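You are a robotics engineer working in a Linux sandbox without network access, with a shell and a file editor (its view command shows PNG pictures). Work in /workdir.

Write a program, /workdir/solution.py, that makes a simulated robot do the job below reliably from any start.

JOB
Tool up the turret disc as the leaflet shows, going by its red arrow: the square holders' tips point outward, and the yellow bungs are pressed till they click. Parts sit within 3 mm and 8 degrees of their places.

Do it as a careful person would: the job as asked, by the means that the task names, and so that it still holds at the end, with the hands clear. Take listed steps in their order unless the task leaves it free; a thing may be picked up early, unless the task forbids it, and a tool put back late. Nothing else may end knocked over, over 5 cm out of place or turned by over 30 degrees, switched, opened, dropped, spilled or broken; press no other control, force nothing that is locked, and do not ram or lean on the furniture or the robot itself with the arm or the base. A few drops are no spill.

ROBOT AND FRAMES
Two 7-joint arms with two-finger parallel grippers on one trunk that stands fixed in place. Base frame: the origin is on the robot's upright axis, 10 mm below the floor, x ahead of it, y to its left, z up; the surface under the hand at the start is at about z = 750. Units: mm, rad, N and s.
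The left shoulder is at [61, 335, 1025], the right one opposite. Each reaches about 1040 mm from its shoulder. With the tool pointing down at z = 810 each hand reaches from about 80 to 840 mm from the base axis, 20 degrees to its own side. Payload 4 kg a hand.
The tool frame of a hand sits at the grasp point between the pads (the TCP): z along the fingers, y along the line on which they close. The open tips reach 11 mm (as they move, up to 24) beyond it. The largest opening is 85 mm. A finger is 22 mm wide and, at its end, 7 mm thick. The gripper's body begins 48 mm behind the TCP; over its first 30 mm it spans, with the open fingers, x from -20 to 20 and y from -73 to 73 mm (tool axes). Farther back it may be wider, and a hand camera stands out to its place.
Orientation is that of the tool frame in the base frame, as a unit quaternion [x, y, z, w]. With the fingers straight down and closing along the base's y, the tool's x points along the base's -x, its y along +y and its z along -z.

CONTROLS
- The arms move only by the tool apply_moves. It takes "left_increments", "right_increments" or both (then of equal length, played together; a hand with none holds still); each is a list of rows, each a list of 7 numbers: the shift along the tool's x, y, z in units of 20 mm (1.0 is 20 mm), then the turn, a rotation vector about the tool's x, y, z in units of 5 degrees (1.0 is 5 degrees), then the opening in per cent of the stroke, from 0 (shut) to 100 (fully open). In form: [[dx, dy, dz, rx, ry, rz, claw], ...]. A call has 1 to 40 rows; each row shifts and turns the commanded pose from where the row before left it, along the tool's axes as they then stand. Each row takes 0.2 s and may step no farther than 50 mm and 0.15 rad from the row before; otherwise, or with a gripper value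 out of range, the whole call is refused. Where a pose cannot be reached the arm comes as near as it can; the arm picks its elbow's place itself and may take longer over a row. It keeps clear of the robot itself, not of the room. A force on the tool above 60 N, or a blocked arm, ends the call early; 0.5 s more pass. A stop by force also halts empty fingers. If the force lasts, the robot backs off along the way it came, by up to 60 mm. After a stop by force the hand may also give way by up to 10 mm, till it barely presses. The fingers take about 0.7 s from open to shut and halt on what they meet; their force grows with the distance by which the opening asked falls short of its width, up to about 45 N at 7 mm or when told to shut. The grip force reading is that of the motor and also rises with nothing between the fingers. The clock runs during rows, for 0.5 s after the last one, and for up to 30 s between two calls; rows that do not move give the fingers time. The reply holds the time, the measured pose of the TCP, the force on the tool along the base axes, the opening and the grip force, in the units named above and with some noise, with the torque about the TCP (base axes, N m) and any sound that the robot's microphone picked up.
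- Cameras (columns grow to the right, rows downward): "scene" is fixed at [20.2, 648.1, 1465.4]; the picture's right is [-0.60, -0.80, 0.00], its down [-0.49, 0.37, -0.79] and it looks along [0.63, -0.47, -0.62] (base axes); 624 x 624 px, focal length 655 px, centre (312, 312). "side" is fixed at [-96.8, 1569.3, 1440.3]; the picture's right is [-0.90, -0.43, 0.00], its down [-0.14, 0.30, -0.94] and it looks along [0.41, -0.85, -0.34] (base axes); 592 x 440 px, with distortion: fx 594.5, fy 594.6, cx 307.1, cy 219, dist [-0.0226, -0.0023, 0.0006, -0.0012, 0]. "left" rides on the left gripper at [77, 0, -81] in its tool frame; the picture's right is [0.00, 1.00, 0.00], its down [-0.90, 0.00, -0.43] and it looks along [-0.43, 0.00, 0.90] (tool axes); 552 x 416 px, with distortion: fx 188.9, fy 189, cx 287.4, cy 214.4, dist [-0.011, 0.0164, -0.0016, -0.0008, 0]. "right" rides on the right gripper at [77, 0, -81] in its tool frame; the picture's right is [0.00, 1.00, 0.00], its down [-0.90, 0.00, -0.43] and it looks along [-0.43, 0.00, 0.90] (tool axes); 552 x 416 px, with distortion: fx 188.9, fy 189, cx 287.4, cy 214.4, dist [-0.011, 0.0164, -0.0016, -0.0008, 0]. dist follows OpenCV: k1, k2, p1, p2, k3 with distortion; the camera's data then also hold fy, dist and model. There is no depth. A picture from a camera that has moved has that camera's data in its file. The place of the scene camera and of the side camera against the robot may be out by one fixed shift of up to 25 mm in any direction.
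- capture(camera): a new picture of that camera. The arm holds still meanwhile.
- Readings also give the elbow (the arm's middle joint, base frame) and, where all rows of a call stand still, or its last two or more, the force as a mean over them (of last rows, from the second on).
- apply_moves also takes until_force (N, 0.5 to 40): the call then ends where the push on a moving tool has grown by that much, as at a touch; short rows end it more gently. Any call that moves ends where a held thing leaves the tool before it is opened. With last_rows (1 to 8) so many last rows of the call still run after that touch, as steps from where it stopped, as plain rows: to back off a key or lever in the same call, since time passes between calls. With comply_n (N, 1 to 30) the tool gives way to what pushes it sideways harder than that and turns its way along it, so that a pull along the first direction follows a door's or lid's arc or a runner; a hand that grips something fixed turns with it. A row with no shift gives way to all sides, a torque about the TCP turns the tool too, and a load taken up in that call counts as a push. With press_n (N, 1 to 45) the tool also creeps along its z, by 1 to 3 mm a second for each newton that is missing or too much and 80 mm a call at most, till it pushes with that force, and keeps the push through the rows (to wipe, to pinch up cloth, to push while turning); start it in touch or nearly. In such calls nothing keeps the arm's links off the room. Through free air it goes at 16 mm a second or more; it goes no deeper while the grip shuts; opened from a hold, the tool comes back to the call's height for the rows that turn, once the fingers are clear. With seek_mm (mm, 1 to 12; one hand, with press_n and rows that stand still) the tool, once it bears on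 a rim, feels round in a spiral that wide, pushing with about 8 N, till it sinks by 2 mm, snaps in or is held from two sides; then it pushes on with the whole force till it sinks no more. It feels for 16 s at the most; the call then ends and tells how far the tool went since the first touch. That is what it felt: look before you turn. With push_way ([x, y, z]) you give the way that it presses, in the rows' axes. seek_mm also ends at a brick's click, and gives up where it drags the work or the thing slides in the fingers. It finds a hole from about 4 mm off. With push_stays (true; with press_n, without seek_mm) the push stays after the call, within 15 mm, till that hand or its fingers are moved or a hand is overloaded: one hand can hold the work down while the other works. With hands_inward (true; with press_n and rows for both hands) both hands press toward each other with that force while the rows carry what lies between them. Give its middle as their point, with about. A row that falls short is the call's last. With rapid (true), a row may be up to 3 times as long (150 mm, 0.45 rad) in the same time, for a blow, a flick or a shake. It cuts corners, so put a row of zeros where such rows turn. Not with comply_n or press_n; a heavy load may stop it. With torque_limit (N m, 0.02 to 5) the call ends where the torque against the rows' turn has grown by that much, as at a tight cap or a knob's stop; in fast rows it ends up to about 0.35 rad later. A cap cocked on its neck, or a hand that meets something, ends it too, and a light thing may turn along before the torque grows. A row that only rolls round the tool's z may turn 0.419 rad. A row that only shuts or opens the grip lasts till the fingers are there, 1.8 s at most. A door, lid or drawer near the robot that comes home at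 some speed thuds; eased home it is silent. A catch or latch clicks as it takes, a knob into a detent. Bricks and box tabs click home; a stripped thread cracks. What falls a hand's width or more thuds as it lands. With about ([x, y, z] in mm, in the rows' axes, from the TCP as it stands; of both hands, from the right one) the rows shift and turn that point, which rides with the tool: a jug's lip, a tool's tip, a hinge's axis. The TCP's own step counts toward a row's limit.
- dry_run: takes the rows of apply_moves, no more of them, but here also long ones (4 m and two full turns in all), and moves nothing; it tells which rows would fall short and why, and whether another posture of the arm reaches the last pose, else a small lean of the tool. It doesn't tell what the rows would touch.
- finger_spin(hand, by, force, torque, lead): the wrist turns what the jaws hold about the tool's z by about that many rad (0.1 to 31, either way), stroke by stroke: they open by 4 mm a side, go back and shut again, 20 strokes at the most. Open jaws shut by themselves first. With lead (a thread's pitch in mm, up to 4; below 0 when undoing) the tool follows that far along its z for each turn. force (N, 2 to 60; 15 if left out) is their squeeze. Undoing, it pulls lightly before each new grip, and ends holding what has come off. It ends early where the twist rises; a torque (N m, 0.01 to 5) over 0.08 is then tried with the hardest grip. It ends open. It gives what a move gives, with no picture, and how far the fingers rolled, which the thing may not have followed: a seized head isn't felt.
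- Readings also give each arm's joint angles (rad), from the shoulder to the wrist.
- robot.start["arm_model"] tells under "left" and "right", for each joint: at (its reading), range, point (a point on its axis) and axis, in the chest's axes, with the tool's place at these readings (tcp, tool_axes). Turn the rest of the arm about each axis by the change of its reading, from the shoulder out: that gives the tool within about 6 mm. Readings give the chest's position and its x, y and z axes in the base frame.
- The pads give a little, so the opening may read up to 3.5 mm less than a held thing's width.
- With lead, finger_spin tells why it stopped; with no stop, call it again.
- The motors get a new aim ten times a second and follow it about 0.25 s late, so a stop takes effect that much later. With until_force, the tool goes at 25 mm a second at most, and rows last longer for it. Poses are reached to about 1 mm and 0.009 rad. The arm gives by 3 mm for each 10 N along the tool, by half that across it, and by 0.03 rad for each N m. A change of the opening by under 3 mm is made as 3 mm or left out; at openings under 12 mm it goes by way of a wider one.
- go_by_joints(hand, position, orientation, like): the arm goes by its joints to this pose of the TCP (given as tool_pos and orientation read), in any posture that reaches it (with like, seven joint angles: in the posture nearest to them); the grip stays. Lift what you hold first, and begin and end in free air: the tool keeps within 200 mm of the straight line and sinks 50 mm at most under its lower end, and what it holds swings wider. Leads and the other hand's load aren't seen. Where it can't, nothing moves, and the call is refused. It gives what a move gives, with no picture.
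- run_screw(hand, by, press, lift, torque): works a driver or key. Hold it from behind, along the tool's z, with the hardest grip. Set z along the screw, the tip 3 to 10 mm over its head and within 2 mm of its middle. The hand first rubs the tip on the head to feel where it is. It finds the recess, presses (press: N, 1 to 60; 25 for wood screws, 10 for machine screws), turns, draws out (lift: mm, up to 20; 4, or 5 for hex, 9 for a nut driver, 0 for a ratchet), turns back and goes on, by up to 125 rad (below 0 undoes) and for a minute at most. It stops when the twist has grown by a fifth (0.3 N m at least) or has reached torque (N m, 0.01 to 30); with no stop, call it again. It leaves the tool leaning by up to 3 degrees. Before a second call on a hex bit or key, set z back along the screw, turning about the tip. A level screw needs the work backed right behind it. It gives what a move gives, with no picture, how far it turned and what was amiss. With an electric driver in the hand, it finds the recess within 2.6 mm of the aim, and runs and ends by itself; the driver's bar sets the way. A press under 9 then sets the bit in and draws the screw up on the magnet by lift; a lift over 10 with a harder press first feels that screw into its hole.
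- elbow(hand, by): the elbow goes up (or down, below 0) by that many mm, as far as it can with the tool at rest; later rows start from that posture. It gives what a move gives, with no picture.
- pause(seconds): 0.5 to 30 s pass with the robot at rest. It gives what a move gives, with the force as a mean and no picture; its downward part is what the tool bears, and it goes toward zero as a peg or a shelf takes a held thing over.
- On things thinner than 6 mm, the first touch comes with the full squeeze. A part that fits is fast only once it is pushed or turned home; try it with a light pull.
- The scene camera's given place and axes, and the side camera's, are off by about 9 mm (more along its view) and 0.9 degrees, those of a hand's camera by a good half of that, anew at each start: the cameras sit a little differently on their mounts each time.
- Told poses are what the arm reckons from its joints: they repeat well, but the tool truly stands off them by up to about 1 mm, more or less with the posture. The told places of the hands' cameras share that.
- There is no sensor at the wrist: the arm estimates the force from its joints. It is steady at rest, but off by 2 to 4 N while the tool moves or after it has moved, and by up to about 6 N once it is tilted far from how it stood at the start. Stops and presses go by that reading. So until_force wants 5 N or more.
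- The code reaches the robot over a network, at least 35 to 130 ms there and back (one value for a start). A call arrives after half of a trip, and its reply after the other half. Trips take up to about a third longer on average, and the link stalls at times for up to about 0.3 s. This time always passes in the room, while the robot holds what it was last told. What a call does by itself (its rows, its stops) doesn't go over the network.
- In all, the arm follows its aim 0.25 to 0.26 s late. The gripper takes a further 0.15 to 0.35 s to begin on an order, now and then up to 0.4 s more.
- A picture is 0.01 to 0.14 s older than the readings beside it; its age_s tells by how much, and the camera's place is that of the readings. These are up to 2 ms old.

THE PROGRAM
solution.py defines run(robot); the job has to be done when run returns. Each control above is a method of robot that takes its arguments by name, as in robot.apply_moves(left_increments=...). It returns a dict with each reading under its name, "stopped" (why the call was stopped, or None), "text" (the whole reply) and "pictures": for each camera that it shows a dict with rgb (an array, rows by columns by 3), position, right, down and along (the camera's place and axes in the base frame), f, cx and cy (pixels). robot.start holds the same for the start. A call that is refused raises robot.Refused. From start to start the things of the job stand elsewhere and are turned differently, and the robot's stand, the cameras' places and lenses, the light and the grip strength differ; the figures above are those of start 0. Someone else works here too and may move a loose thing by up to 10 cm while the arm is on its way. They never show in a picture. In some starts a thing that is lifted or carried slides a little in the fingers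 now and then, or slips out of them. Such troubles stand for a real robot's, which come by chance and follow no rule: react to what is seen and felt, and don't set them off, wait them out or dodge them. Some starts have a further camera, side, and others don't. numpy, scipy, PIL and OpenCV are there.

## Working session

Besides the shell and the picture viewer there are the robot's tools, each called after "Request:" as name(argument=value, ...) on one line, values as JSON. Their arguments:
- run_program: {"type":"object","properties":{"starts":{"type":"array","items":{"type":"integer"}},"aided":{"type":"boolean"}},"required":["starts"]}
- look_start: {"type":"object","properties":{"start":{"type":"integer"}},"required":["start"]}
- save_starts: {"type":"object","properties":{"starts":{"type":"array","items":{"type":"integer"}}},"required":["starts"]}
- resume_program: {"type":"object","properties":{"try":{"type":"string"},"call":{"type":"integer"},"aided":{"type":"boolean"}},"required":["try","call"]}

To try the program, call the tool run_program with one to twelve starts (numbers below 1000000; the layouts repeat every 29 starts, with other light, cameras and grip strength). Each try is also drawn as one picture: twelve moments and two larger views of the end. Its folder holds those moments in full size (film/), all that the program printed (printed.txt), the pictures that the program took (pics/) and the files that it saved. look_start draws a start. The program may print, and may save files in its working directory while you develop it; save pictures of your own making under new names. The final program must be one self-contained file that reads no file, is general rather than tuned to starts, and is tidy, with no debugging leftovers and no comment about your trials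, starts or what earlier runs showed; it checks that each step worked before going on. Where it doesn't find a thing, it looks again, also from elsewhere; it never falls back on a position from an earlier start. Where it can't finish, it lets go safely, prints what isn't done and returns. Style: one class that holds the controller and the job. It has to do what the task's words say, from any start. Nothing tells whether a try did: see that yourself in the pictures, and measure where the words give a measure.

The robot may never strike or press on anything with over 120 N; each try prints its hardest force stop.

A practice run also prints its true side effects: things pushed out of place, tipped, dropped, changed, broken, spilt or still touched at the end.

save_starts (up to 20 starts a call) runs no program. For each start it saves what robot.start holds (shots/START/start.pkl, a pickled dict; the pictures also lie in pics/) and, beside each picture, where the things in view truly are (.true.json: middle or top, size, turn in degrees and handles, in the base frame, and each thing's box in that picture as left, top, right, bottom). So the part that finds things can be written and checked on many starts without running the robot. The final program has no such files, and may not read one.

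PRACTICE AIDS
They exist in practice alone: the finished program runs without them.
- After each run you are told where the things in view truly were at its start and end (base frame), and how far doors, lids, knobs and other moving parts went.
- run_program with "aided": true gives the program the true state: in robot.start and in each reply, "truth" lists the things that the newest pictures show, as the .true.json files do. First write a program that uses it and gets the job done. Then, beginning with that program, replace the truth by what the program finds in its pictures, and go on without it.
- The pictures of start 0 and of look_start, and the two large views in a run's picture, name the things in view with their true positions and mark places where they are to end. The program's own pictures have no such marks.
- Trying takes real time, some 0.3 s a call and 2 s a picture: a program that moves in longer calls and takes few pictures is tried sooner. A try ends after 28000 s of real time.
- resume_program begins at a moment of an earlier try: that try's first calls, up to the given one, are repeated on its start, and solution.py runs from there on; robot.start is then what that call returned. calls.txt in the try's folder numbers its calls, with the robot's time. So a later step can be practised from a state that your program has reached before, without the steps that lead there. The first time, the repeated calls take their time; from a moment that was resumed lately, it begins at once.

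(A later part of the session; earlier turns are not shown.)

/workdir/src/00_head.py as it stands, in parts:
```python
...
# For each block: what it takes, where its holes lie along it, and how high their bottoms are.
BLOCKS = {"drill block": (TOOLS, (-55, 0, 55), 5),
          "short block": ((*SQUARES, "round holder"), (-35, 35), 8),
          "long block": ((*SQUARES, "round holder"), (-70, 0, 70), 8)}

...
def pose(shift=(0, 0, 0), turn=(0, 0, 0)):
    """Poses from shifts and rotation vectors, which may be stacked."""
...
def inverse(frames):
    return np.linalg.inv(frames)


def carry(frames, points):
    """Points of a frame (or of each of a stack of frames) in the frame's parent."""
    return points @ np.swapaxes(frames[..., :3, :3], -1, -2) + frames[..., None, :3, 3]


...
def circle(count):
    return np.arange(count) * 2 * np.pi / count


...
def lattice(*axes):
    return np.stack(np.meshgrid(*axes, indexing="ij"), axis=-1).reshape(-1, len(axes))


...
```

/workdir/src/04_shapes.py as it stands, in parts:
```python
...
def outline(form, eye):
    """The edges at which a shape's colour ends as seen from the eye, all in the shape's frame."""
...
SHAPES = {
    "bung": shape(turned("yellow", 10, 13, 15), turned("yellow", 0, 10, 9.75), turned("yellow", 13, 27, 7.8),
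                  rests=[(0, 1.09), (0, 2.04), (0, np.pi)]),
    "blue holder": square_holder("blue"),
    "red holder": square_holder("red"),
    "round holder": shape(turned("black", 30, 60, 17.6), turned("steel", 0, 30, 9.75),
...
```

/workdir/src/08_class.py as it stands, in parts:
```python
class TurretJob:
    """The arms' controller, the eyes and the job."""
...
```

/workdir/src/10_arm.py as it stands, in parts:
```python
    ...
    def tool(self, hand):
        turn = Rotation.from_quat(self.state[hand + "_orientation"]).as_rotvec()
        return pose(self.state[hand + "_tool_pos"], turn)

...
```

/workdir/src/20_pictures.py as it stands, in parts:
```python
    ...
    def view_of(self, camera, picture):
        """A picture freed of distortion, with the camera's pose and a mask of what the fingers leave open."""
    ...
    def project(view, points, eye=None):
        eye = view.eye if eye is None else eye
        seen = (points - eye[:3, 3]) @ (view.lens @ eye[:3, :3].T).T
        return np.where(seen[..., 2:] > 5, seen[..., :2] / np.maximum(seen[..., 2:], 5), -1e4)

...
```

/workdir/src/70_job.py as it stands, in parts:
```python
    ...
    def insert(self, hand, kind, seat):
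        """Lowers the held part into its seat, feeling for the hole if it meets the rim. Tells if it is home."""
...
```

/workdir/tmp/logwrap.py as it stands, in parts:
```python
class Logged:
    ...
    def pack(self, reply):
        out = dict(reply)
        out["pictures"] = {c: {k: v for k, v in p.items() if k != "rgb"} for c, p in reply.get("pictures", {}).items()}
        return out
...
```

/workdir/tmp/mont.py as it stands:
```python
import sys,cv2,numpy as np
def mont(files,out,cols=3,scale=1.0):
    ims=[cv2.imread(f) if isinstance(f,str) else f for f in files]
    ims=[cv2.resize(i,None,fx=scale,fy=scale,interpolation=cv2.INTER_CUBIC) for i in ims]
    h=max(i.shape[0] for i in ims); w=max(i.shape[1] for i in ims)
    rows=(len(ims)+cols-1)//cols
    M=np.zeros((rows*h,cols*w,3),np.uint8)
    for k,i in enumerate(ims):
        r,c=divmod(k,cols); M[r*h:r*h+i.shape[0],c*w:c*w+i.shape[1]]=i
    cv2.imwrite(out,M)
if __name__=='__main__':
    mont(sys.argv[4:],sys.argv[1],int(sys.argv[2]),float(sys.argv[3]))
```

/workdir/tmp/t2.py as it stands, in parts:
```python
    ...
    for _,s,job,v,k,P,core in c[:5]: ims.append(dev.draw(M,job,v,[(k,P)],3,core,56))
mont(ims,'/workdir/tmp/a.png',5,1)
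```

```bash
cd /workdir && cut -c1-170 runs/011_start6/notes.txt | sed 's/stop=.*force on the tool.*/F/; s/kind=//; s/heard=None//'
```

```text
cal t=60 c19 hand=left n=7 count=1198 miss=0.23
cal t=106 c36 hand=right n=7 count=1121 miss=0.21
survey t=145 c63 views=13 fixed=5 loose=14 wanted=14
plan t=145 c63 bung station=3 hand=left cost=0.65 tilt=0.000
sight t=156 c65 bung score=0.000 shift=0.0 -0.0 0.0
survey t=198 c92 views=13 fixed=5 loose=14 wanted=14
plan t=198 c92 bung station=3 hand=left cost=0.83 tilt=0.000
sight t=214 c95 bung score=0.85 shift=0.2 -0.3 0.0
grip t=220 c98 width=16.00 want=15.60 miss=-0.4 -0.0 0.0
hold t=222 c100 bung score=0.68 shift=-0.5 -0.0 1.1 turn=-0.007
hold t=227 c102 bung score=0.40 shift=-0.0 0.0 0.2 turn=-0.003
taker t=227 c102 station score=0.83 shift=0.0 0.0 0.0
in t=231 c104 off=0.7 -0.0 4.6 force=1.6 0.6 0.0  F
in t=248 c105 off=-0.3 -0.7 2.6 force=12.1 7.7 4.0  stop=
in t=255 c106 off=2.6 1.7 -1.7 force=-1.7 -1.0 1.3 heard=snap stop=: it sank and bears again, or is held from two 
seated t=260 c109 bung score=0.79 shift=0.0 0.2 -0.3 home=True
plan t=260 c109 bung station=6 hand=left cost=0.96 tilt=15.00
sight t=263 c111 bung score=0.85 shift=0.2 -0.5 0.0
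grip t=268 c114 width=16.00 want=15.60 miss=-0.1 -0.0 0.3
hold t=271 c116 bung score=0.70 shift=-0.3 -0.0 0.4 turn=-0.003
hold t=279 c119 bung score=0.68 shift=-0.1 0.0 0.5 turn=0.001
taker t=279 c119 station score=0.61 shift=0.0 0.0 0.0
in t=283 c121 off=-0.2 -0.5 3.7 force=1.0 0.3 0.7  F
in t=293 c122 off=-0.7 -1.3 -1.0 force=1.7 -1.0 3.3 heard=snap stop=: it sank and bears again, or is held from two 
seated t=298 c125 bung score=0.81 shift=-0.1 -0.0 -0.4 home=True
plan t=298 c125 bung station=8 hand=right cost=1.41 tilt=15.00
sight t=313 c129 bung score=0.83 shift=0.3 -0.5 0.0
grip t=318 c132 width=16.00 want=15.60 miss=0.4 0.0 -0.4
hold t=320 c134 bung score=0.77 shift=-0.6 0.0 1.0 turn=0.004
hold t=325 c136 bung score=0.78 shift=1.1 0.0 -0.7 turn=0.008
taker t=325 c136 station score=0.31 shift=0.0 0.0 0.0
in t=330 c138 off=0.9 -0.0 7.2 force=1.4 1.0 1.7  F
in t=347 c139 off=-1.2 -0.3 4.6 force=-1.3 4.3 10.3  stop=
in t=355 c140 off=-1.3 0.6 4.1 force=0.7 0.8 1.4  stop=): it sank and bears again, or is held from two
seated t=359 c143 bung score=0.79 shift=-0.1 0.1 5.4 home=False
plan t=359 c143 blue holder station=5 hand=left cost=0.61 tilt=0.000
sight t=368 c146 blue holder score=0.73 shift=0.1 -0.4 -0.0
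grip t=374 c149 width=35.80 want=36.00 miss=0.1 -0.0 0.1
hold t=376 c151 blue holder score=0.76 shift=2.0 -0.0 -1.5 turn=0.019
hold t=387 c155 blue holder score=0.61 shift=0.6 0.0 -0.3 turn=0.013
taker t=387 c155 station score=0.71 shift=0.0 0.0 0.0
in t=391 c157 off=-1.2 -0.7 27.9 force=1.6 0.0 -3.7  F
in t=410 c158 off=-1.0 -0.5 1.9 force=-1.1 0.0 5.8  stop=
seated t=416 c161 blue holder score=0.67 shift=-0.1 0.3 0.7 home=True
plan t=416 c161 red holder station=1 hand=left cost=0.39 tilt=0.000
sight t=427 c164 red holder score=0.73 shift=-0.2 -0.4 0.0
grip t=432 c167 width=35.80 want=36.00 miss=-0.4 0.0 0.2
hold t=434 c169 red holder score=0.75 shift=1.6 -0.0 -1.9 turn=0.009
hold t=439 c171 red holder score=0.75 shift=2.3 0.0 -0.3 turn=0.034
taker t=439 c171 station score=0.40 shift=0.0 0.0 0.0
in t=442 c173 off=-0.2 -1.3 31.9 force=-0.8 1.0 -3.8  F
in t=448 c174 off=0.7 0.4 2.3 force=0.3 -0.9 -1.1  stop=: it sank and bears again, or is held from two 
seated t=452 c177 red holder score=0.65 shift=0.2 -0.2 0.3 home=True
plan t=452 c177 round holder station=2 hand=left cost=0.33 tilt=0.000
sight t=457 c179 round holder score=0.59 shift=0.5 -0.3 0.0
grip t=463 c182 width=35.80 want=35.20 miss=-0.5 -0.0 0.2
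hold t=465 c184 round holder score=0.49 shift=-1.7 -0.0 1.3 turn=-0.020
hold t=470 c186 round holder score=0.49 shift=0.5 -0.0 -0.2 turn=0.004
taker t=470 c186 station score=0.80 shift=0.0 0.0 0.0
in t=476 c188 off=0.2 -0.4 1.4 force=-0.1 -2.2 -0.7  F
seated t=480 c191 round holder score=0.37 shift=0.2 0.2 -1.1 home=True
plan t=480 c191 round holder station=4 hand=left cost=0.34 tilt=0.000
sight t=483 c193 round holder score=0.45 shift=0.5 -0.5 0.0
grip t=489 c196 width=35.80 want=35.20 miss=0.1 0.0 0.3
hold t=491 c198 round holder score=0.53 shift=-1.1 0.0 1.5 turn=-0.012
hold t=495 c200 round holder score=0.32 shift=-0.2 -0.0 -0.6 turn=0.004
taker t=495 c200 station score=0.79 shift=0.0 0.0 0.0
in t=501 c202 off=-0.2 -0.0 1.6 force=-1.2 -1.3 -0.4  F
seated t=505 c205 round holder score=0.46 shift=-0.2 -0.1 -0.5 home=True
plan t=505 c205 round holder station=7 hand=left cost=0.33 tilt=0.000
sight t=510 c207 round holder score=0.63 shift=0.8 0.4 0.0
grip t=516 c210 width=35.80 want=35.20 miss=-0.1 0.0 0.1
hold t=518 c212 round holder score=0.51 shift=-1.9 0.0 0.9 turn=-0.024
hold t=522 c214 round holder score=0.65 shift=-0.3 -0.0 0.1 turn=-0.000
taker t=522 c214 station score=0.83 shift=0.0 0.0 0.0
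in t=528 c216 off=-0.1 -0.3 1.6 force=0.2 0.5 -1.3  F
seated t=532 c219 round holder score=0.61 shift=0.1 0.4 -1.7 home=True
plan t=532 c219 sleeve station=2 hand=left cost=0.89 tilt=0.000
sight t=536 c221 sleeve score=0.75 shift=1.8 -1.1 0.0
grip t=540 c224 width=26.90 want=26.60 miss=0.1 -0.0 0.1
hold t=543 c226 sleeve score=0.68 shift=-0.6 -0.0 0.1 turn=-0.021
hold t=546 c228 sleeve score=0.79 shift=-0.2 0.0 0.5 turn=-0.005
taker t=546 c228 round holder score=0.25 shift=0.6 0.4 0.0
in t=551 c230 off=0.1 -0.5 -0.2 force=-1.0 -0.8 2.3  F
seated t=555 c233 sleeve score=0.82 shift=0.0 -0.4 0.0 home=True
plan t=555 c233 sleeve station=4 hand=left cost=0.89 tilt=0.000
sight t=559 c235 sleeve score=0.72 shift=0.9 0.1 0.0
grip t=564 c238 width=26.90 want=26.60 miss=-0.2 -0.0 0.1
hold t=566 c240 sleeve score=0.63 shift=-0.8 -0.0 -0.1 turn=-0.020
hold t=570 c242 sleeve score=0.81 shift=0.7 0.0 1.2 turn=-0.001
taker t=570 c242 round holder score=0.34 shift=-0.0 0.3 0.0
in t=575 c244 off=1.0 -0.3 1.0 force=-1.4 -1.7 2.8  F
seated t=580 c247 sleeve score=0.81 shift=0.0 -0.1 0.0 home=True
plan t=580 c247 sleeve station=7 hand=left cost=0.93 tilt=0.000
sight t=588 c249 sleeve score=0.80 shift=-0.1 -1.2 0.0
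grip t=592 c252 width=26.90 want=26.60 miss=0.2 -0.0 0.4
hold t=595 c254 sleeve score=0.69 shift=-0.8 0.0 0.7 turn=-0.028
hold t=604 c256 sleeve score=0.81 shift=0.9 -0.0 2.3 turn=0.014
taker t=604 c256 round holder score=0.38 shift=1.2 -0.0 0.0
in t=609 c258 off=0.2 0.1 -0.4 force=0.0 -0.5 0.0  F
seated t=613 c261 sleeve score=0.82 shift=0.1 0.1 -0.2 home=True
plan t=613 c261 drill station=2 hand=left cost=1.12 tilt=30.00
sight t=616 c263 drill score=0.76 shift=2.2 -0.7 0.0
grip t=622 c266 width=12.20 want=11.50 miss=-0.5 0.0 0.1
hold t=625 c268 drill score=0.28 shift=-2.1 0.0 -0.1 turn=-0.004
hold t=628 c270 drill score=0.27 shift=-0.7 0.0 -0.3 turn=-0.016
taker t=628 c270 sleeve score=0.40 shift=-0.4 0.3 0.0
in t=635 c272 off=0.9 -0.5 -2.8 force=-1.1 -1.3 -1.1  F
seated t=639 c275 drill score=0.26 shift=1.0 -0.9 0.8 home=True
plan t=639 c275 countersink station=4 hand=left cost=1.08 tilt=0.000
sight t=643 c277 countersink score=0.69 shift=-0.0 0.3 0.0
grip t=649 c280 width=22.40 want=21.80 miss=0.1 0.0 -0.0
hold t=652 c282 countersink score=0.79 shift=0.6 0.0 -0.1 turn=0.005
hold t=655 c284 countersink score=0.57 shift=-0.3 0.0 -0.1 turn=-0.005
taker t=655 c284 sleeve score=0.81 shift=-0.3 0.2 0.0
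in t=661 c286 off=0.1 -0.3 -1.5 force=-0.3 0.6 1.8  F
seated t=666 c289 countersink score=0.15 shift=-0.0 -0.3 -2.0 home=True
plan t=666 c289 reamer station=7 hand=left cost=1.35 tilt=30.00
sight t=669 c291 reamer score=0.000 shift=1.4 -0.3 -0.0
survey t=710 c318 views=13 fixed=5 loose=1 wanted=1
plan t=710 c318 reamer station=7 hand=left cost=1.51 tilt=30.00
sight t=723 c321 reamer score=0.000 shift=0.9 -1.2 0.0
survey t=764 c348 views=13 fixed=5 loose=1 wanted=1
plan t=764 c348 reamer station=7 hand=left cost=1.51 tilt=30.00
sight t=777 c351 reamer score=0.000 shift=0.6 -1.0 0.0
survey t=818 c378 views=13 fixed=5 loose=1 wanted=1
```

View /workdir/runs/011_start6/film.png

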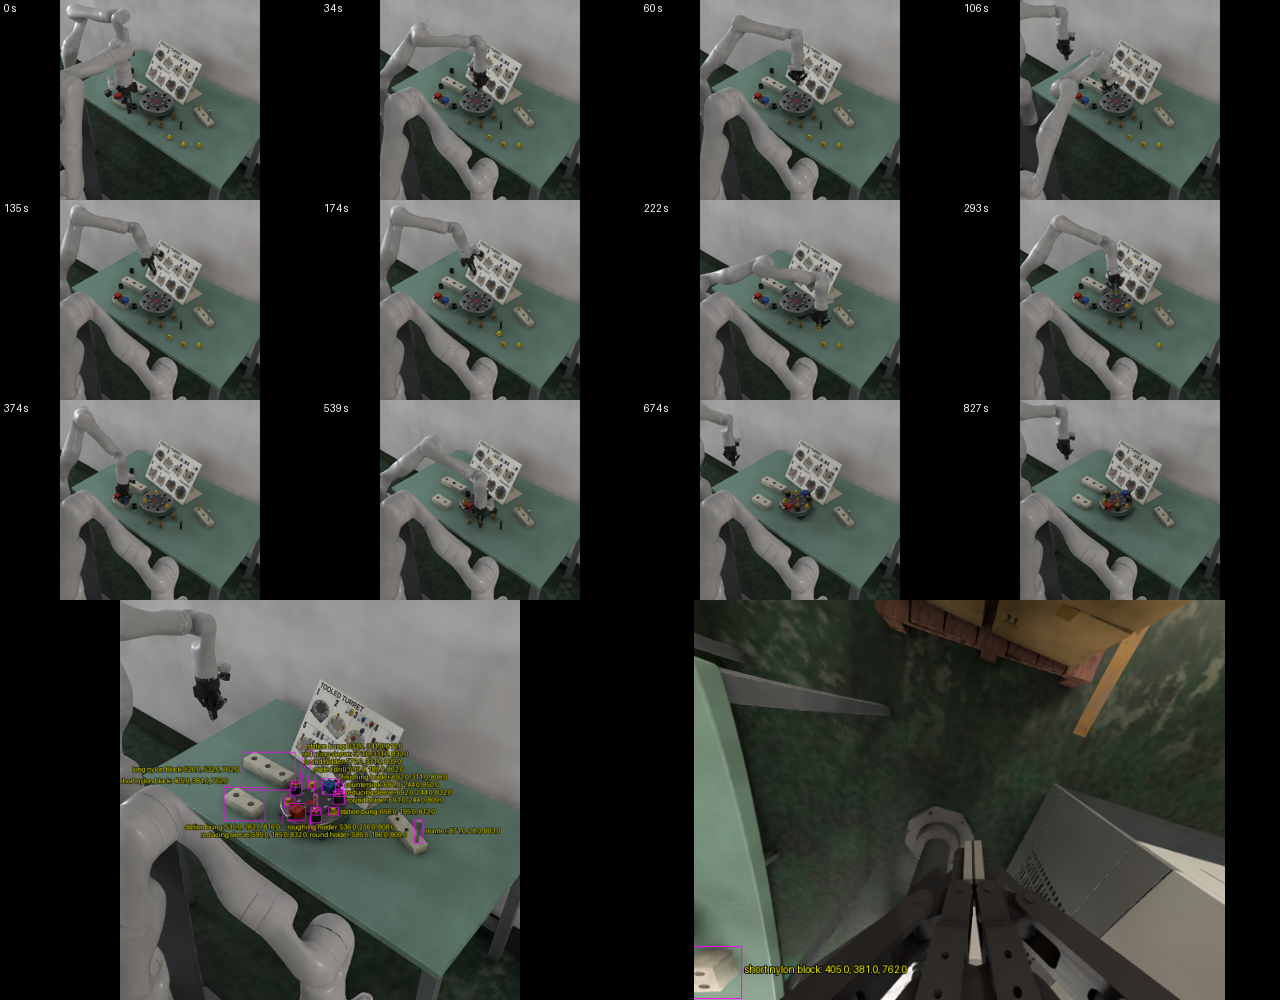

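```bash
cd /workdir && cat > tmp/dev.py <<'E'
import glob,sys,pickle,types,numpy as np,cv2,time,re,os,json,copy,importlib.util
sys.path.insert(0,'/workdir/tmp')
from mont import mont
np.set_printoptions(precision=2,suppress=True,linewidth=180)
def load():
    src=''.join(open(f).read() for f in sorted(glob.glob('/workdir/src/*.py')))+open('/workdir/tmp/logwrap.py').read()
    p='/tmp/built%d.py'%os.getpid(); open(p,'w').write(src)
    spec=importlib.util.spec_from_file_location('built',p); m=importlib.util.module_from_spec(spec); spec.loader.exec_module(m); return m
M=load(); R=M.Record
NAMES={'roughing holder':'red holder','finishing holder':'blue holder','round holder':'round holder','reducing sleeve':'sleeve','coated drill':'drill','countersink':'countersink','reamer':'reamer','station bung':'bung','drill block':'drill block','short nylon block':'short block','long nylon block':'long block','turret leaflet':'leaflet'}
def rgb(f): return cv2.imread(f)[...,::-1]
class Run:
    def __init__(s,name):
        s.d=glob.glob('/workdir/runs/'+name)[0] if not name.startswith('/') else name; s.name=os.path.basename(s.d)
        s.L=pickle.load(open(s.d+'/log.pkl','rb'))
        files=sorted(glob.glob(s.d+'/pics/*.png'),key=lambda f:int(os.path.basename(f).split('_')[0]))
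        s.caps=[i for i,e in enumerate(s.L) if e[0]=='capture']
        files=files[len(files)-len(s.caps):]
        s.file=dict(zip(s.caps,files))
    def says(s,*tags): return [(i,e[2]) for i,e in enumerate(s.L) if e[0]=='say' and (not tags or e[1] in tags)]
    def state(s,i):
        st={}
        for e in s.L[:i+1]:
            if e[0] not in('say','capture') and isinstance(e[2],dict): st.update(e[2])
        return st
    def job(s,i):
        """the job as it stood at say-entry i"""
        job=M.TurretJob(types.SimpleNamespace(start=s.L[0][2],Refused=ValueError))
        job.state.update(s.state(i))
        for j,kw in s.says():
            if j<=i and kw['grid'] is not None:
                job.chart,job.top,job.bare=kw['grid']
        if job.chart is not None: job.grid=M.carry(job.chart,M.CELL*M.lattice(*map(range,job.top.shape),[0])).reshape(*job.top.shape,3)
        vars(job).update(copy.deepcopy(s.L[i][2]['world']))
        return job
    def views(s,job,i,n=1):
        """the last n views before entry i"""
        out=[]; keep=job.state
        for c in [c for c in s.caps if c<i][-n:]:
            cam=s.L[c][1]['camera']; p=dict(s.L[c][2]['pictures'][cam]); p['rgb']=rgb(s.file[c])
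            job.state=s.state(c); v=job.view_of(cam,p); v.file=s.file[c]; v.entry=c; v.truth=s.L[c][2].get('truth'); out.append(v)
        job.state=keep
        return out
def truths(tr,kind=None):
    if isinstance(tr,dict): tr=tr.get('things',[t for v in tr.values() for t in (v['things'] if isinstance(v,dict) else v)])
    return [t for t in tr or [] if kind is None or NAMES.get(t['name'])==kind]
def middle(kind,P):
    c=M.SHAPES[kind].corners; m=(c.min(0)+c.max(0))/2
    if kind in M.SQUARES: m=np.array([11.5,0,29])
    return M.carry(P,m[None])[0]
def error(tr,kind,P):
    e=[(middle(kind,P)-np.array(t['centre']),t) for t in truths(tr,kind)]
    return min(e,key=lambda x:np.linalg.norm(x[0])) if e else (np.full(3,np.nan),{})
def draw(job,v,items,scale=1,centre=None,r=60,colour=(255,0,255),gamma=1,label=None):
    im=np.uint8(255*(v.rgb[...,::-1]/255)**gamma); o=np.zeros(2)
    if centre is not None:
        c=job.project(v,np.array(centre)).round().astype(int); o=c-r
        im=cv2.warpAffine(im,np.float32([[1,0,-o[0]],[0,1,-o[1]]]),(2*r,2*r))
    im=cv2.resize(im,None,fx=scale,fy=scale,interpolation=cv2.INTER_CUBIC)
    for k,P in items:
        e=M.outline(M.SHAPES[k],M.carry(M.inverse(P),v.eye[None,:3,3])[0])
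        for p in (job.project(v,M.carry(P,e.points))-o+0.5)*scale-0.5:
            if np.abs(p).max()<5000: cv2.circle(im,(int(round(p[0])),int(round(p[1]))),1 if scale>1.5 else 0,colour,-1)
    if label: cv2.putText(im,label,(3,12),0,0.42,(255,255,255),1)
    return im
E
cat > tmp/v1.py <<'E'
from dev import *
ims=[]
r=Run(sys.argv[1])
for i,kw in r.says(*sys.argv[2].split(',')):
    if len(sys.argv)>3 and kw['kind'][:4] not in sys.argv[3]: continue
    job=r.job(i); v=r.views(job,i)[0]
    P=kw['place'] if 'place' in kw else v.tool@kw['new']
    ims.append(draw(job,v,[(kw['kind'],P)],2.5,middle(kw['kind'],P),64,gamma=0.7,label=kw['line'][:16]+' %.2f'%kw['score']))
mont(ims[:15],'/workdir/tmp/a.png',5,1)
E
cd tmp && python v1.py 011_start6 sight,hold "blue,red ,dril,coun,ream"
```

```text
(no output)
```

View /workdir/tmp/a.png

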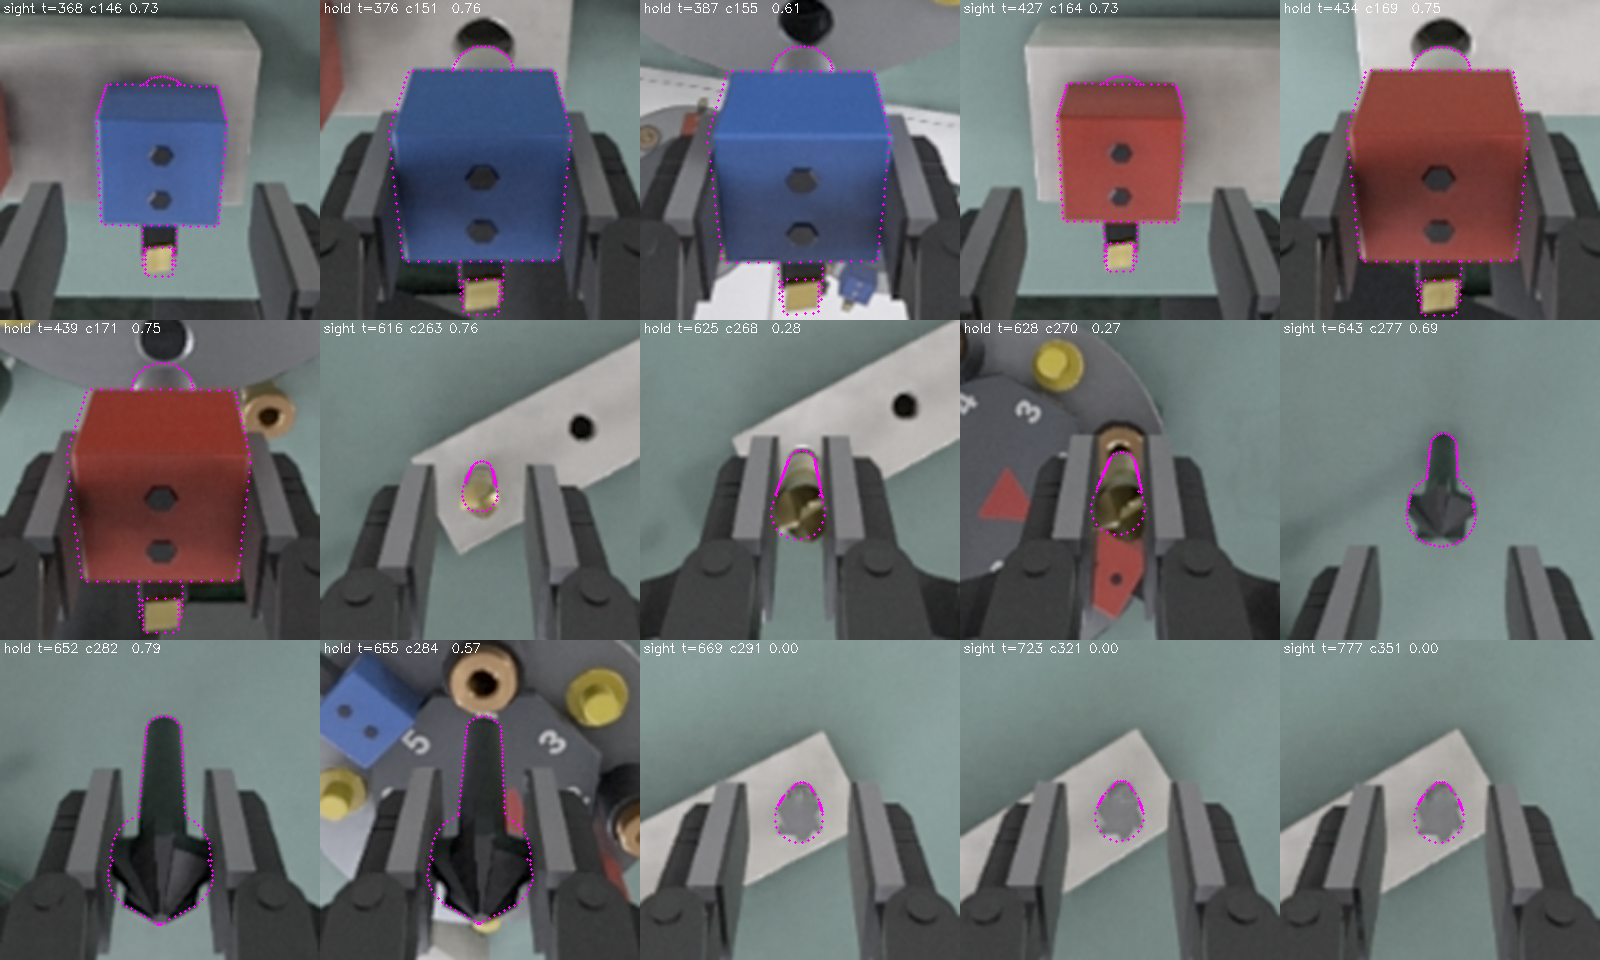

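```bash
cd /workdir/tmp && cat > h1.py <<'E'
from dev import *
for name in sys.argv[1:]:
    r=Run(name); nominal=None
    for i,kw in r.says('grip','hold'):
        if r.L[i][1]=='grip': nominal=kw['world']['held'].pose; print(); print(kw['world']['held'].kind[:5],end=' '); continue
        c=[c for c in r.caps if c<i][-1]; tr=r.L[c][2]['truth']; job=r.job(i); tool=job.tool(r.L[c][1]['camera'])
        e0,t=error(tr,kw['kind'],tool@nominal); e1,_=error(tr,kw['kind'],tool@kw['new'])
        print('nom',(e0@tool[:3,:3]).round(1),'fit',(e1@tool[:3,:3]).round(1)[::2],'tilt',t.get('tilt'),end=' | ')
E
python h1.py 011_start4 011_start6; grep -n -B3 -A4 '!lost' ../runs/011_start4/notes.txt | cut -c1-110; grep '^in\|^seated' ../runs/011_start4/notes.txt | head -12 | cut -c1-130; tail -4 ../runs/011_start3/notes.txt
```

```text
bung nom [0.3 0.2 0.4] fit [-0.1  0.5] tilt 0 | nom [ 0.9 -0.2  1.1] fit [-0.3  1.8] tilt 1 | 
bung 
bung nom [0.  0.4 1.2] fit [-0.1  1.8] tilt 0 | nom [ 0.6 -0.6  0.6] fit [0.3 1.8] tilt 1 | 
bung nom [-2.8 -3.8  0.9] fit [-2.4  1.4] tilt 107 | nom [-2.3 -4.3  0.6] fit [-1.5  1.2] tilt 107 | 
blue  nom [-1.   0.3  0.3] fit [-0.9  0.2] tilt 0 | nom [-0.3  0.6  1.3] fit [-0.1  1.2] tilt 1 | 
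red h nom [-1.3 -0.4  0.4] fit [-0.4 -1.1] tilt 0 | 
red h nom [-0.4  0.1  0.3] fit [ 0.1 -0.5] tilt 0 | nom [-1.4 -0.1  0.5] fit [-0.4 -0.5] tilt 0 | 
round nom [0.6 0.2 0.7] fit [0.1 0.9] tilt 0 | nom [ 0.6 -0.1  0.3] fit [0.2 0.9] tilt 2 | 
round nom [0.8 0.1 0.6] fit [-0.7  1.1] tilt 0 | nom [0.1 0.1 1.1] fit [-1.6  1.7] tilt 2 | 
round nom [-0.4 -0.5  0.9] fit [-0.5 -0. ] tilt 0 | nom [-0.1 -0.5  0.6] fit [-0.4 -0.8] tilt 2 | 
sleev nom [1.1 0.5 0.3] fit [-0.1  1.9] tilt 0 | nom [0.3 0.6 0.2] fit [-1.1  1.8] tilt 1 | 
sleev nom [ 0.3 -0.5  1.2] fit [0.  1.2] tilt 0 | nom [0.2 0.2 1.3] fit [0.2 1.7] tilt 1 | 
sleev 
bung nom [0.2 0.1 0.3] fit [-0.2  1.3] tilt 0 | nom [ 0.2 -0.5  0.2] fit [-0.2  1.4] tilt 0 | 
bung nom [0.5 0.4 0.7] fit [0.2 1.1] tilt 0 | nom [0.7 0.1 0.8] fit [0.3 1.7] tilt 0 | 
bung nom [ 0.3 -0.3  0.7] fit [-0.3  1.6] tilt 0 | nom [ 0.2 -0.2  0.8] fit [0.5 1. ] tilt 0 | 
blue  nom [-0.3 -0.2 -0.2] fit [ 1.1 -1.5] tilt 0 | nom [-1.1 -0.4  0.8] fit [ 0.6 -0.6] tilt 1 | 
red h nom [-0.1 -0.1  0.3] fit [ 1.2 -1.5] tilt 0 | nom [-0.9 -0.6  0.6] fit [ 1.7 -1.2] tilt 1 | 
round nom [ 0.8  0.4 -0.3] fit [-0.3  1. ] tilt 0 | nom [ 0.2 -0.  -0.4] fit [-0.4  0.7] tilt 1 | 
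round nom [ 0.7  0.  -0.1] fit [-0.1  1.4] tilt 0 | nom [ 0.6 -0.6  0.7] fit [-0.5  1.6] tilt 1 | 
round nom [ 1.2 -0.3  0.1] fit [-0.1  0.9] tilt 0 | nom [0.9 0.4 0.6] fit [-0.6  1.6] tilt 1 | 
sleev nom [0.4 0.1 0.8] fit [0.1 0.9] tilt 1 | nom [0.6 0.8 0.2] fit [0.2 0.8] tilt 2 | 
sleev nom [ 1.1 -0.   0.5] fit [0.6 0.4] tilt 0 | nom [ 1.   0.1 -1.6] fit [ 1.3 -0.5] tilt 1 | 
sleev nom [ 0.4 -0.2 -0.3] fit [0.1 0.5] tilt 0 | nom [ 0.9 -0.5 -2. ] fit [1.2 1.1] tilt 2 | 
drill nom [ 2.6 -0.7  1.5] fit [0.7 1.5] tilt 0 | nom [ 3.1 -0.4  1.3] fit [1.2 1.4] tilt 0 | 
count nom [-0.7  0.2  0.5] fit [-0.3  0.4] tilt 0 | nom [-0.1  0.3  0.2] fit [ 0.1 -0. ] tilt 0 | 15-plan t=201 c78 kind=bung station=6 hand=right cost=0.97 tilt=15.00
16-sight t=204 c80 kind=bung score=0.85 shift=0.3 -0.7 0.0
17-grip t=209 c83 width=15.90 want=15.60 miss=0.0 -0.0 0.4
18:!lost t=211 c84 width=0.000 text=tion: [0.2, -0.0, 1025.1] | chest axes: [[1.0, 0.0, -0.0001], [0.0, 1.0, 0
19-survey t=245 c111 views=13 fixed=5 loose=13 wanted=13
20-plan t=245 c111 kind=bung station=6 hand=left cost=1.02 tilt=15.00
21-sight t=256 c113 kind=bung score=0.85 shift=0.7 -0.5 0.0
22-grip t=261 c116 width=15.50 want=15.60 miss=0.2 -0.0 -0.2
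--
50-grip t=398 c163 width=35.90 want=36.00 miss=-0.1 0.0 0.3
51-hold t=401 c165 kind=red holder score=0.36 shift=0.8 0.0 -1.4 turn=-0.003
52-!cross t=403 c166 hand=right miss=249.31 text=.0, -97.7, 1239.0] | right joints allow a turn about the tool
53:!lost t=403 c166 width=0.000 text=[0.1, -0.0, 1025.1] | chest axes: [[1.0, 0.0, 0.0], [0.0, 1.0, 0.0], [0.0
54-survey t=443 c193 views=13 fixed=5 loose=10 wanted=10
55-plan t=443 c193 kind=red holder station=1 hand=left cost=0.51 tilt=0.000
56-sight t=452 c195 kind=red holder score=0.53 shift=-1.3 -1.0 0.0
57-grip t=458 c198 width=35.90 want=36.00 miss=0.2 0.0 -0.1
--
108-plan t=666 c286 kind=sleeve station=7 hand=right cost=1.24 tilt=15.00
109-sight t=669 c288 kind=sleeve score=0.66 shift=0.2 -0.4 0.0
110-grip t=674 c291 width=26.60 want=26.60 miss=-0.1 0.0 0.5
111:!lost t=676 c292 width=0.000 text=st position: [0.1, -0.0, 1025.1] | chest axes: [[1.0, 0.0, 0.0], [0.0, 1
112-survey t=710 c319 views=13 fixed=5 loose=4 wanted=4
113-!noplan t=710 c319 steps=[('sleeve', 7)]
in t=162 c73 off=-0.5 -0.3 5.3 force=-1.2 -1.3 0.1 heard=None stop=): the force on the tool changed by as much as 
in t=179 c74 off=-0.5 -0.1 3.6 force=-4.2 0.1 8.3 heard=None stop=
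in t=196 c75 off=-0.5 -0.7 2.1 force=-4.4 1.8 11.5 heard=None stop=
seated t=201 c78 kind=bung score=0.82 shift=-0.1 -0.1 3.0 home=False
in t=271 c122 off=0.2 -0.2 5.3 force=-1.1 -1.9 1.6 heard=None stop=: the force on the tool changed by as much as w
in t=282 c123 off=-1.0 0.0 -1.7 force=-3.5 -1.7 3.8 heard=snap stop=: it sank and bears again, or is held from two 
seated t=286 c126 kind=bung score=0.83 shift=0.1 0.1 0.3 home=True
in t=312 c138 off=-0.1 0.7 6.9 force=-3.4 0.1 -0.2 heard=None stop=): the force on the tool changed by as much as 
in t=330 c139 off=-4.6 -2.4 8.0 force=7.3 10.6 4.6 heard=None stop=
in t=346 c140 off=-4.2 5.9 7.0 force=-0.9 -1.5 3.7 heard=None stop=
seated t=351 c143 kind=bung score=0.48 shift=0.0 -0.1 6.9 home=False
in t=375 c154 off=-0.3 -0.2 0.2 force=-1.3 1.0 -1.8 heard=None stop=d): the force on the tool changed by as much as
plan t=243 c108 kind=blue holder station=5 hand=left cost=0.72 tilt=15.00
sight t=246 c110 kind=blue holder score=0.000 shift=0.5 -0.2 0.0
survey t=287 c137 views=13 fixed=5 loose=11 wanted=11
!noplan t=287 c137 steps=[('blue holder', 5), ('red holder', 1)]
```

View /workdir/runs/011_start4/film.png

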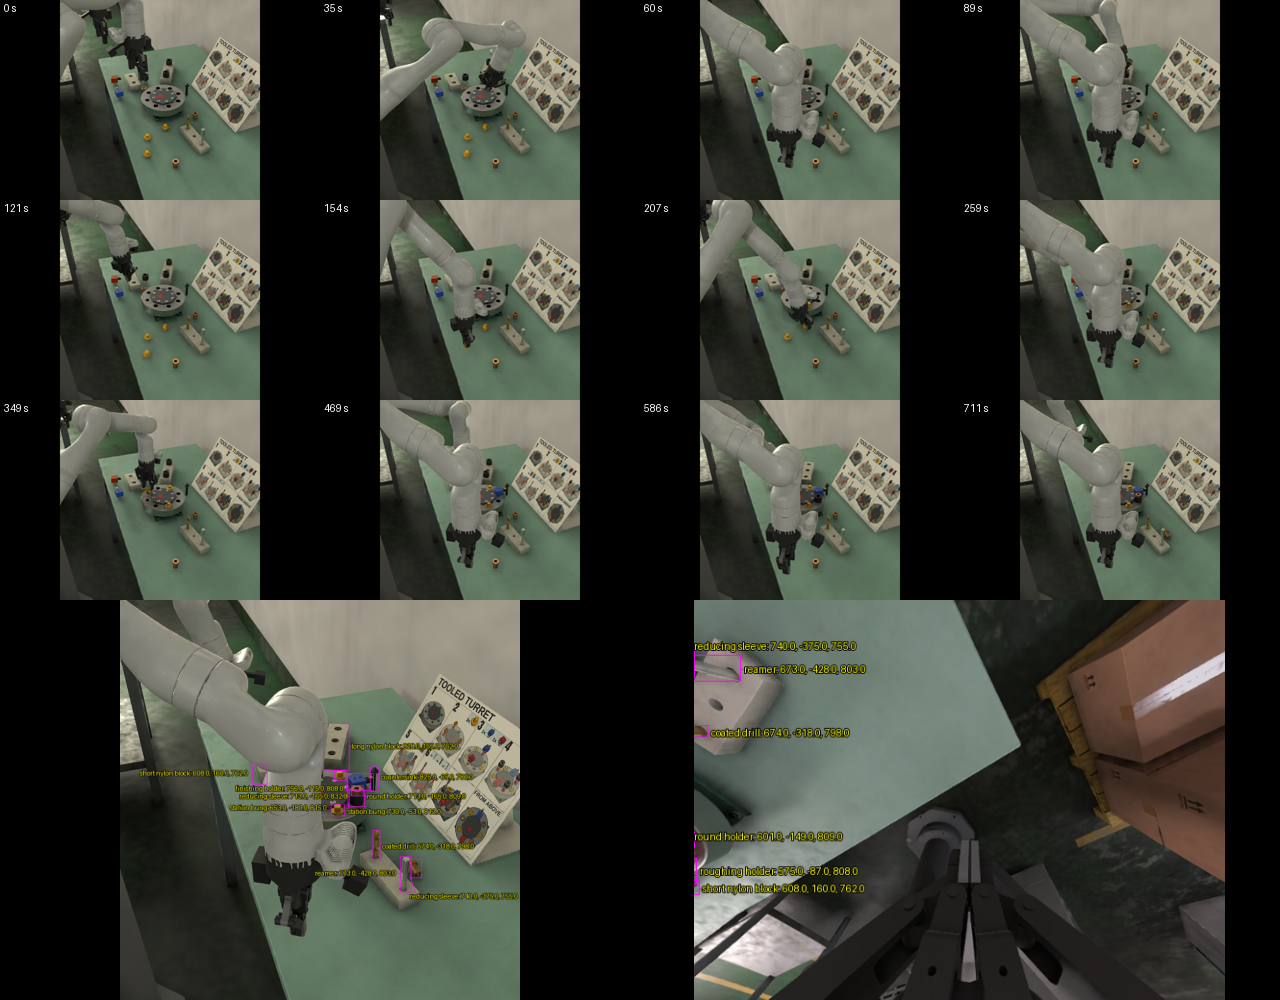

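```bash
cd /workdir/tmp && cat > s1.py <<'E'
from dev import *
for name in sys.argv[1:]:
  for d in sorted(glob.glob('/workdir/runs/'+name)):
    r=Run(d)
    for i,kw in r.says('survey','inspect'):
        tr={}
        for c in [c for c in r.caps if c<i][-kw['views']:]:
            for t in truths(r.L[c][2].get('truth')): tr[t['name'],tuple(t['centre'])]=t
        out=[]
        for th in kw['loose']+kw.get('fixed',[])[2:]:
            e,t=error(list(tr.values()),th.kind,th.pose); tilt=np.degrees(np.arccos(np.clip(th.pose[2,2],-1,1)))
            if np.linalg.norm(e)>3.5 or (tilt>3 or t.get('tilt',0)>3) and 'block' not in th.kind or th.score<0.35: out.append('%s %.2f e=%s tilt %.0f/%s'%(th.kind[:5],th.score,e.round(),tilt,t.get('tilt')))
        print(r.name[4:],kw['line'][:22],len(kw['loose']),'/',kw.get('wanted'),'; '.join(out))
E
python s1.py '011*'; grep -n 'sight' ../runs/011_start4/notes.txt | cut -c1-90
```

```text
start3 survey t=137 c63 views 14 / 14 
start3 survey t=287 c137 view 11 / 11 blue  0.44 e=[-1.  0. -2.] tilt 180/180
start4 survey t=136 c62 views 14 / 14 
start4 survey t=245 c111 view 13 / 13 bung 0.74 e=[-1.  0. -0.] tilt 0/117
start4 survey t=443 c193 view 10 / 10 
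start4 survey t=710 c319 view 4 / 4 sleev 0.29 e=[ 1.  3. -1.] tilt 81/81
start6 survey t=145 c63 views 14 / 14 
start6 survey t=198 c92 views 14 / 14 
start6 survey t=710 c318 view 1 / 1 
start6 survey t=764 c348 view 1 / 1 
start6 survey t=818 c378 view 1 / 1 
6:sight t=146 c64 kind=bung score=0.80 shift=0.1 -0.5 0.0
16:sight t=204 c80 kind=bung score=0.85 shift=0.3 -0.7 0.0
21:sight t=256 c113 kind=bung score=0.85 shift=0.7 -0.5 0.0
31:sight t=296 c129 kind=bung score=0.44 shift=0.7 -0.8 0.0
41:sight t=356 c145 kind=blue holder score=0.65 shift=1.6 -1.0 -0.0
49:sight t=393 c160 kind=red holder score=0.57 shift=0.6 -1.3 0.0
56:sight t=452 c195 kind=red holder score=0.53 shift=-1.3 -1.0 0.0
64:sight t=489 c210 kind=round holder score=0.49 shift=0.5 0.0 0.0
73:sight t=532 c226 kind=round holder score=0.34 shift=0.6 -0.4 0.0
82:sight t=566 c242 kind=round holder score=0.68 shift=-0.5 -0.5 -0.0
92:sight t=617 c259 kind=sleeve score=0.78 shift=0.7 -1.1 0.0
101:sight t=644 c274 kind=sleeve score=0.80 shift=0.7 -0.4 0.0
109:sight t=669 c288 kind=sleeve score=0.66 shift=0.2 -0.4 0.0
```

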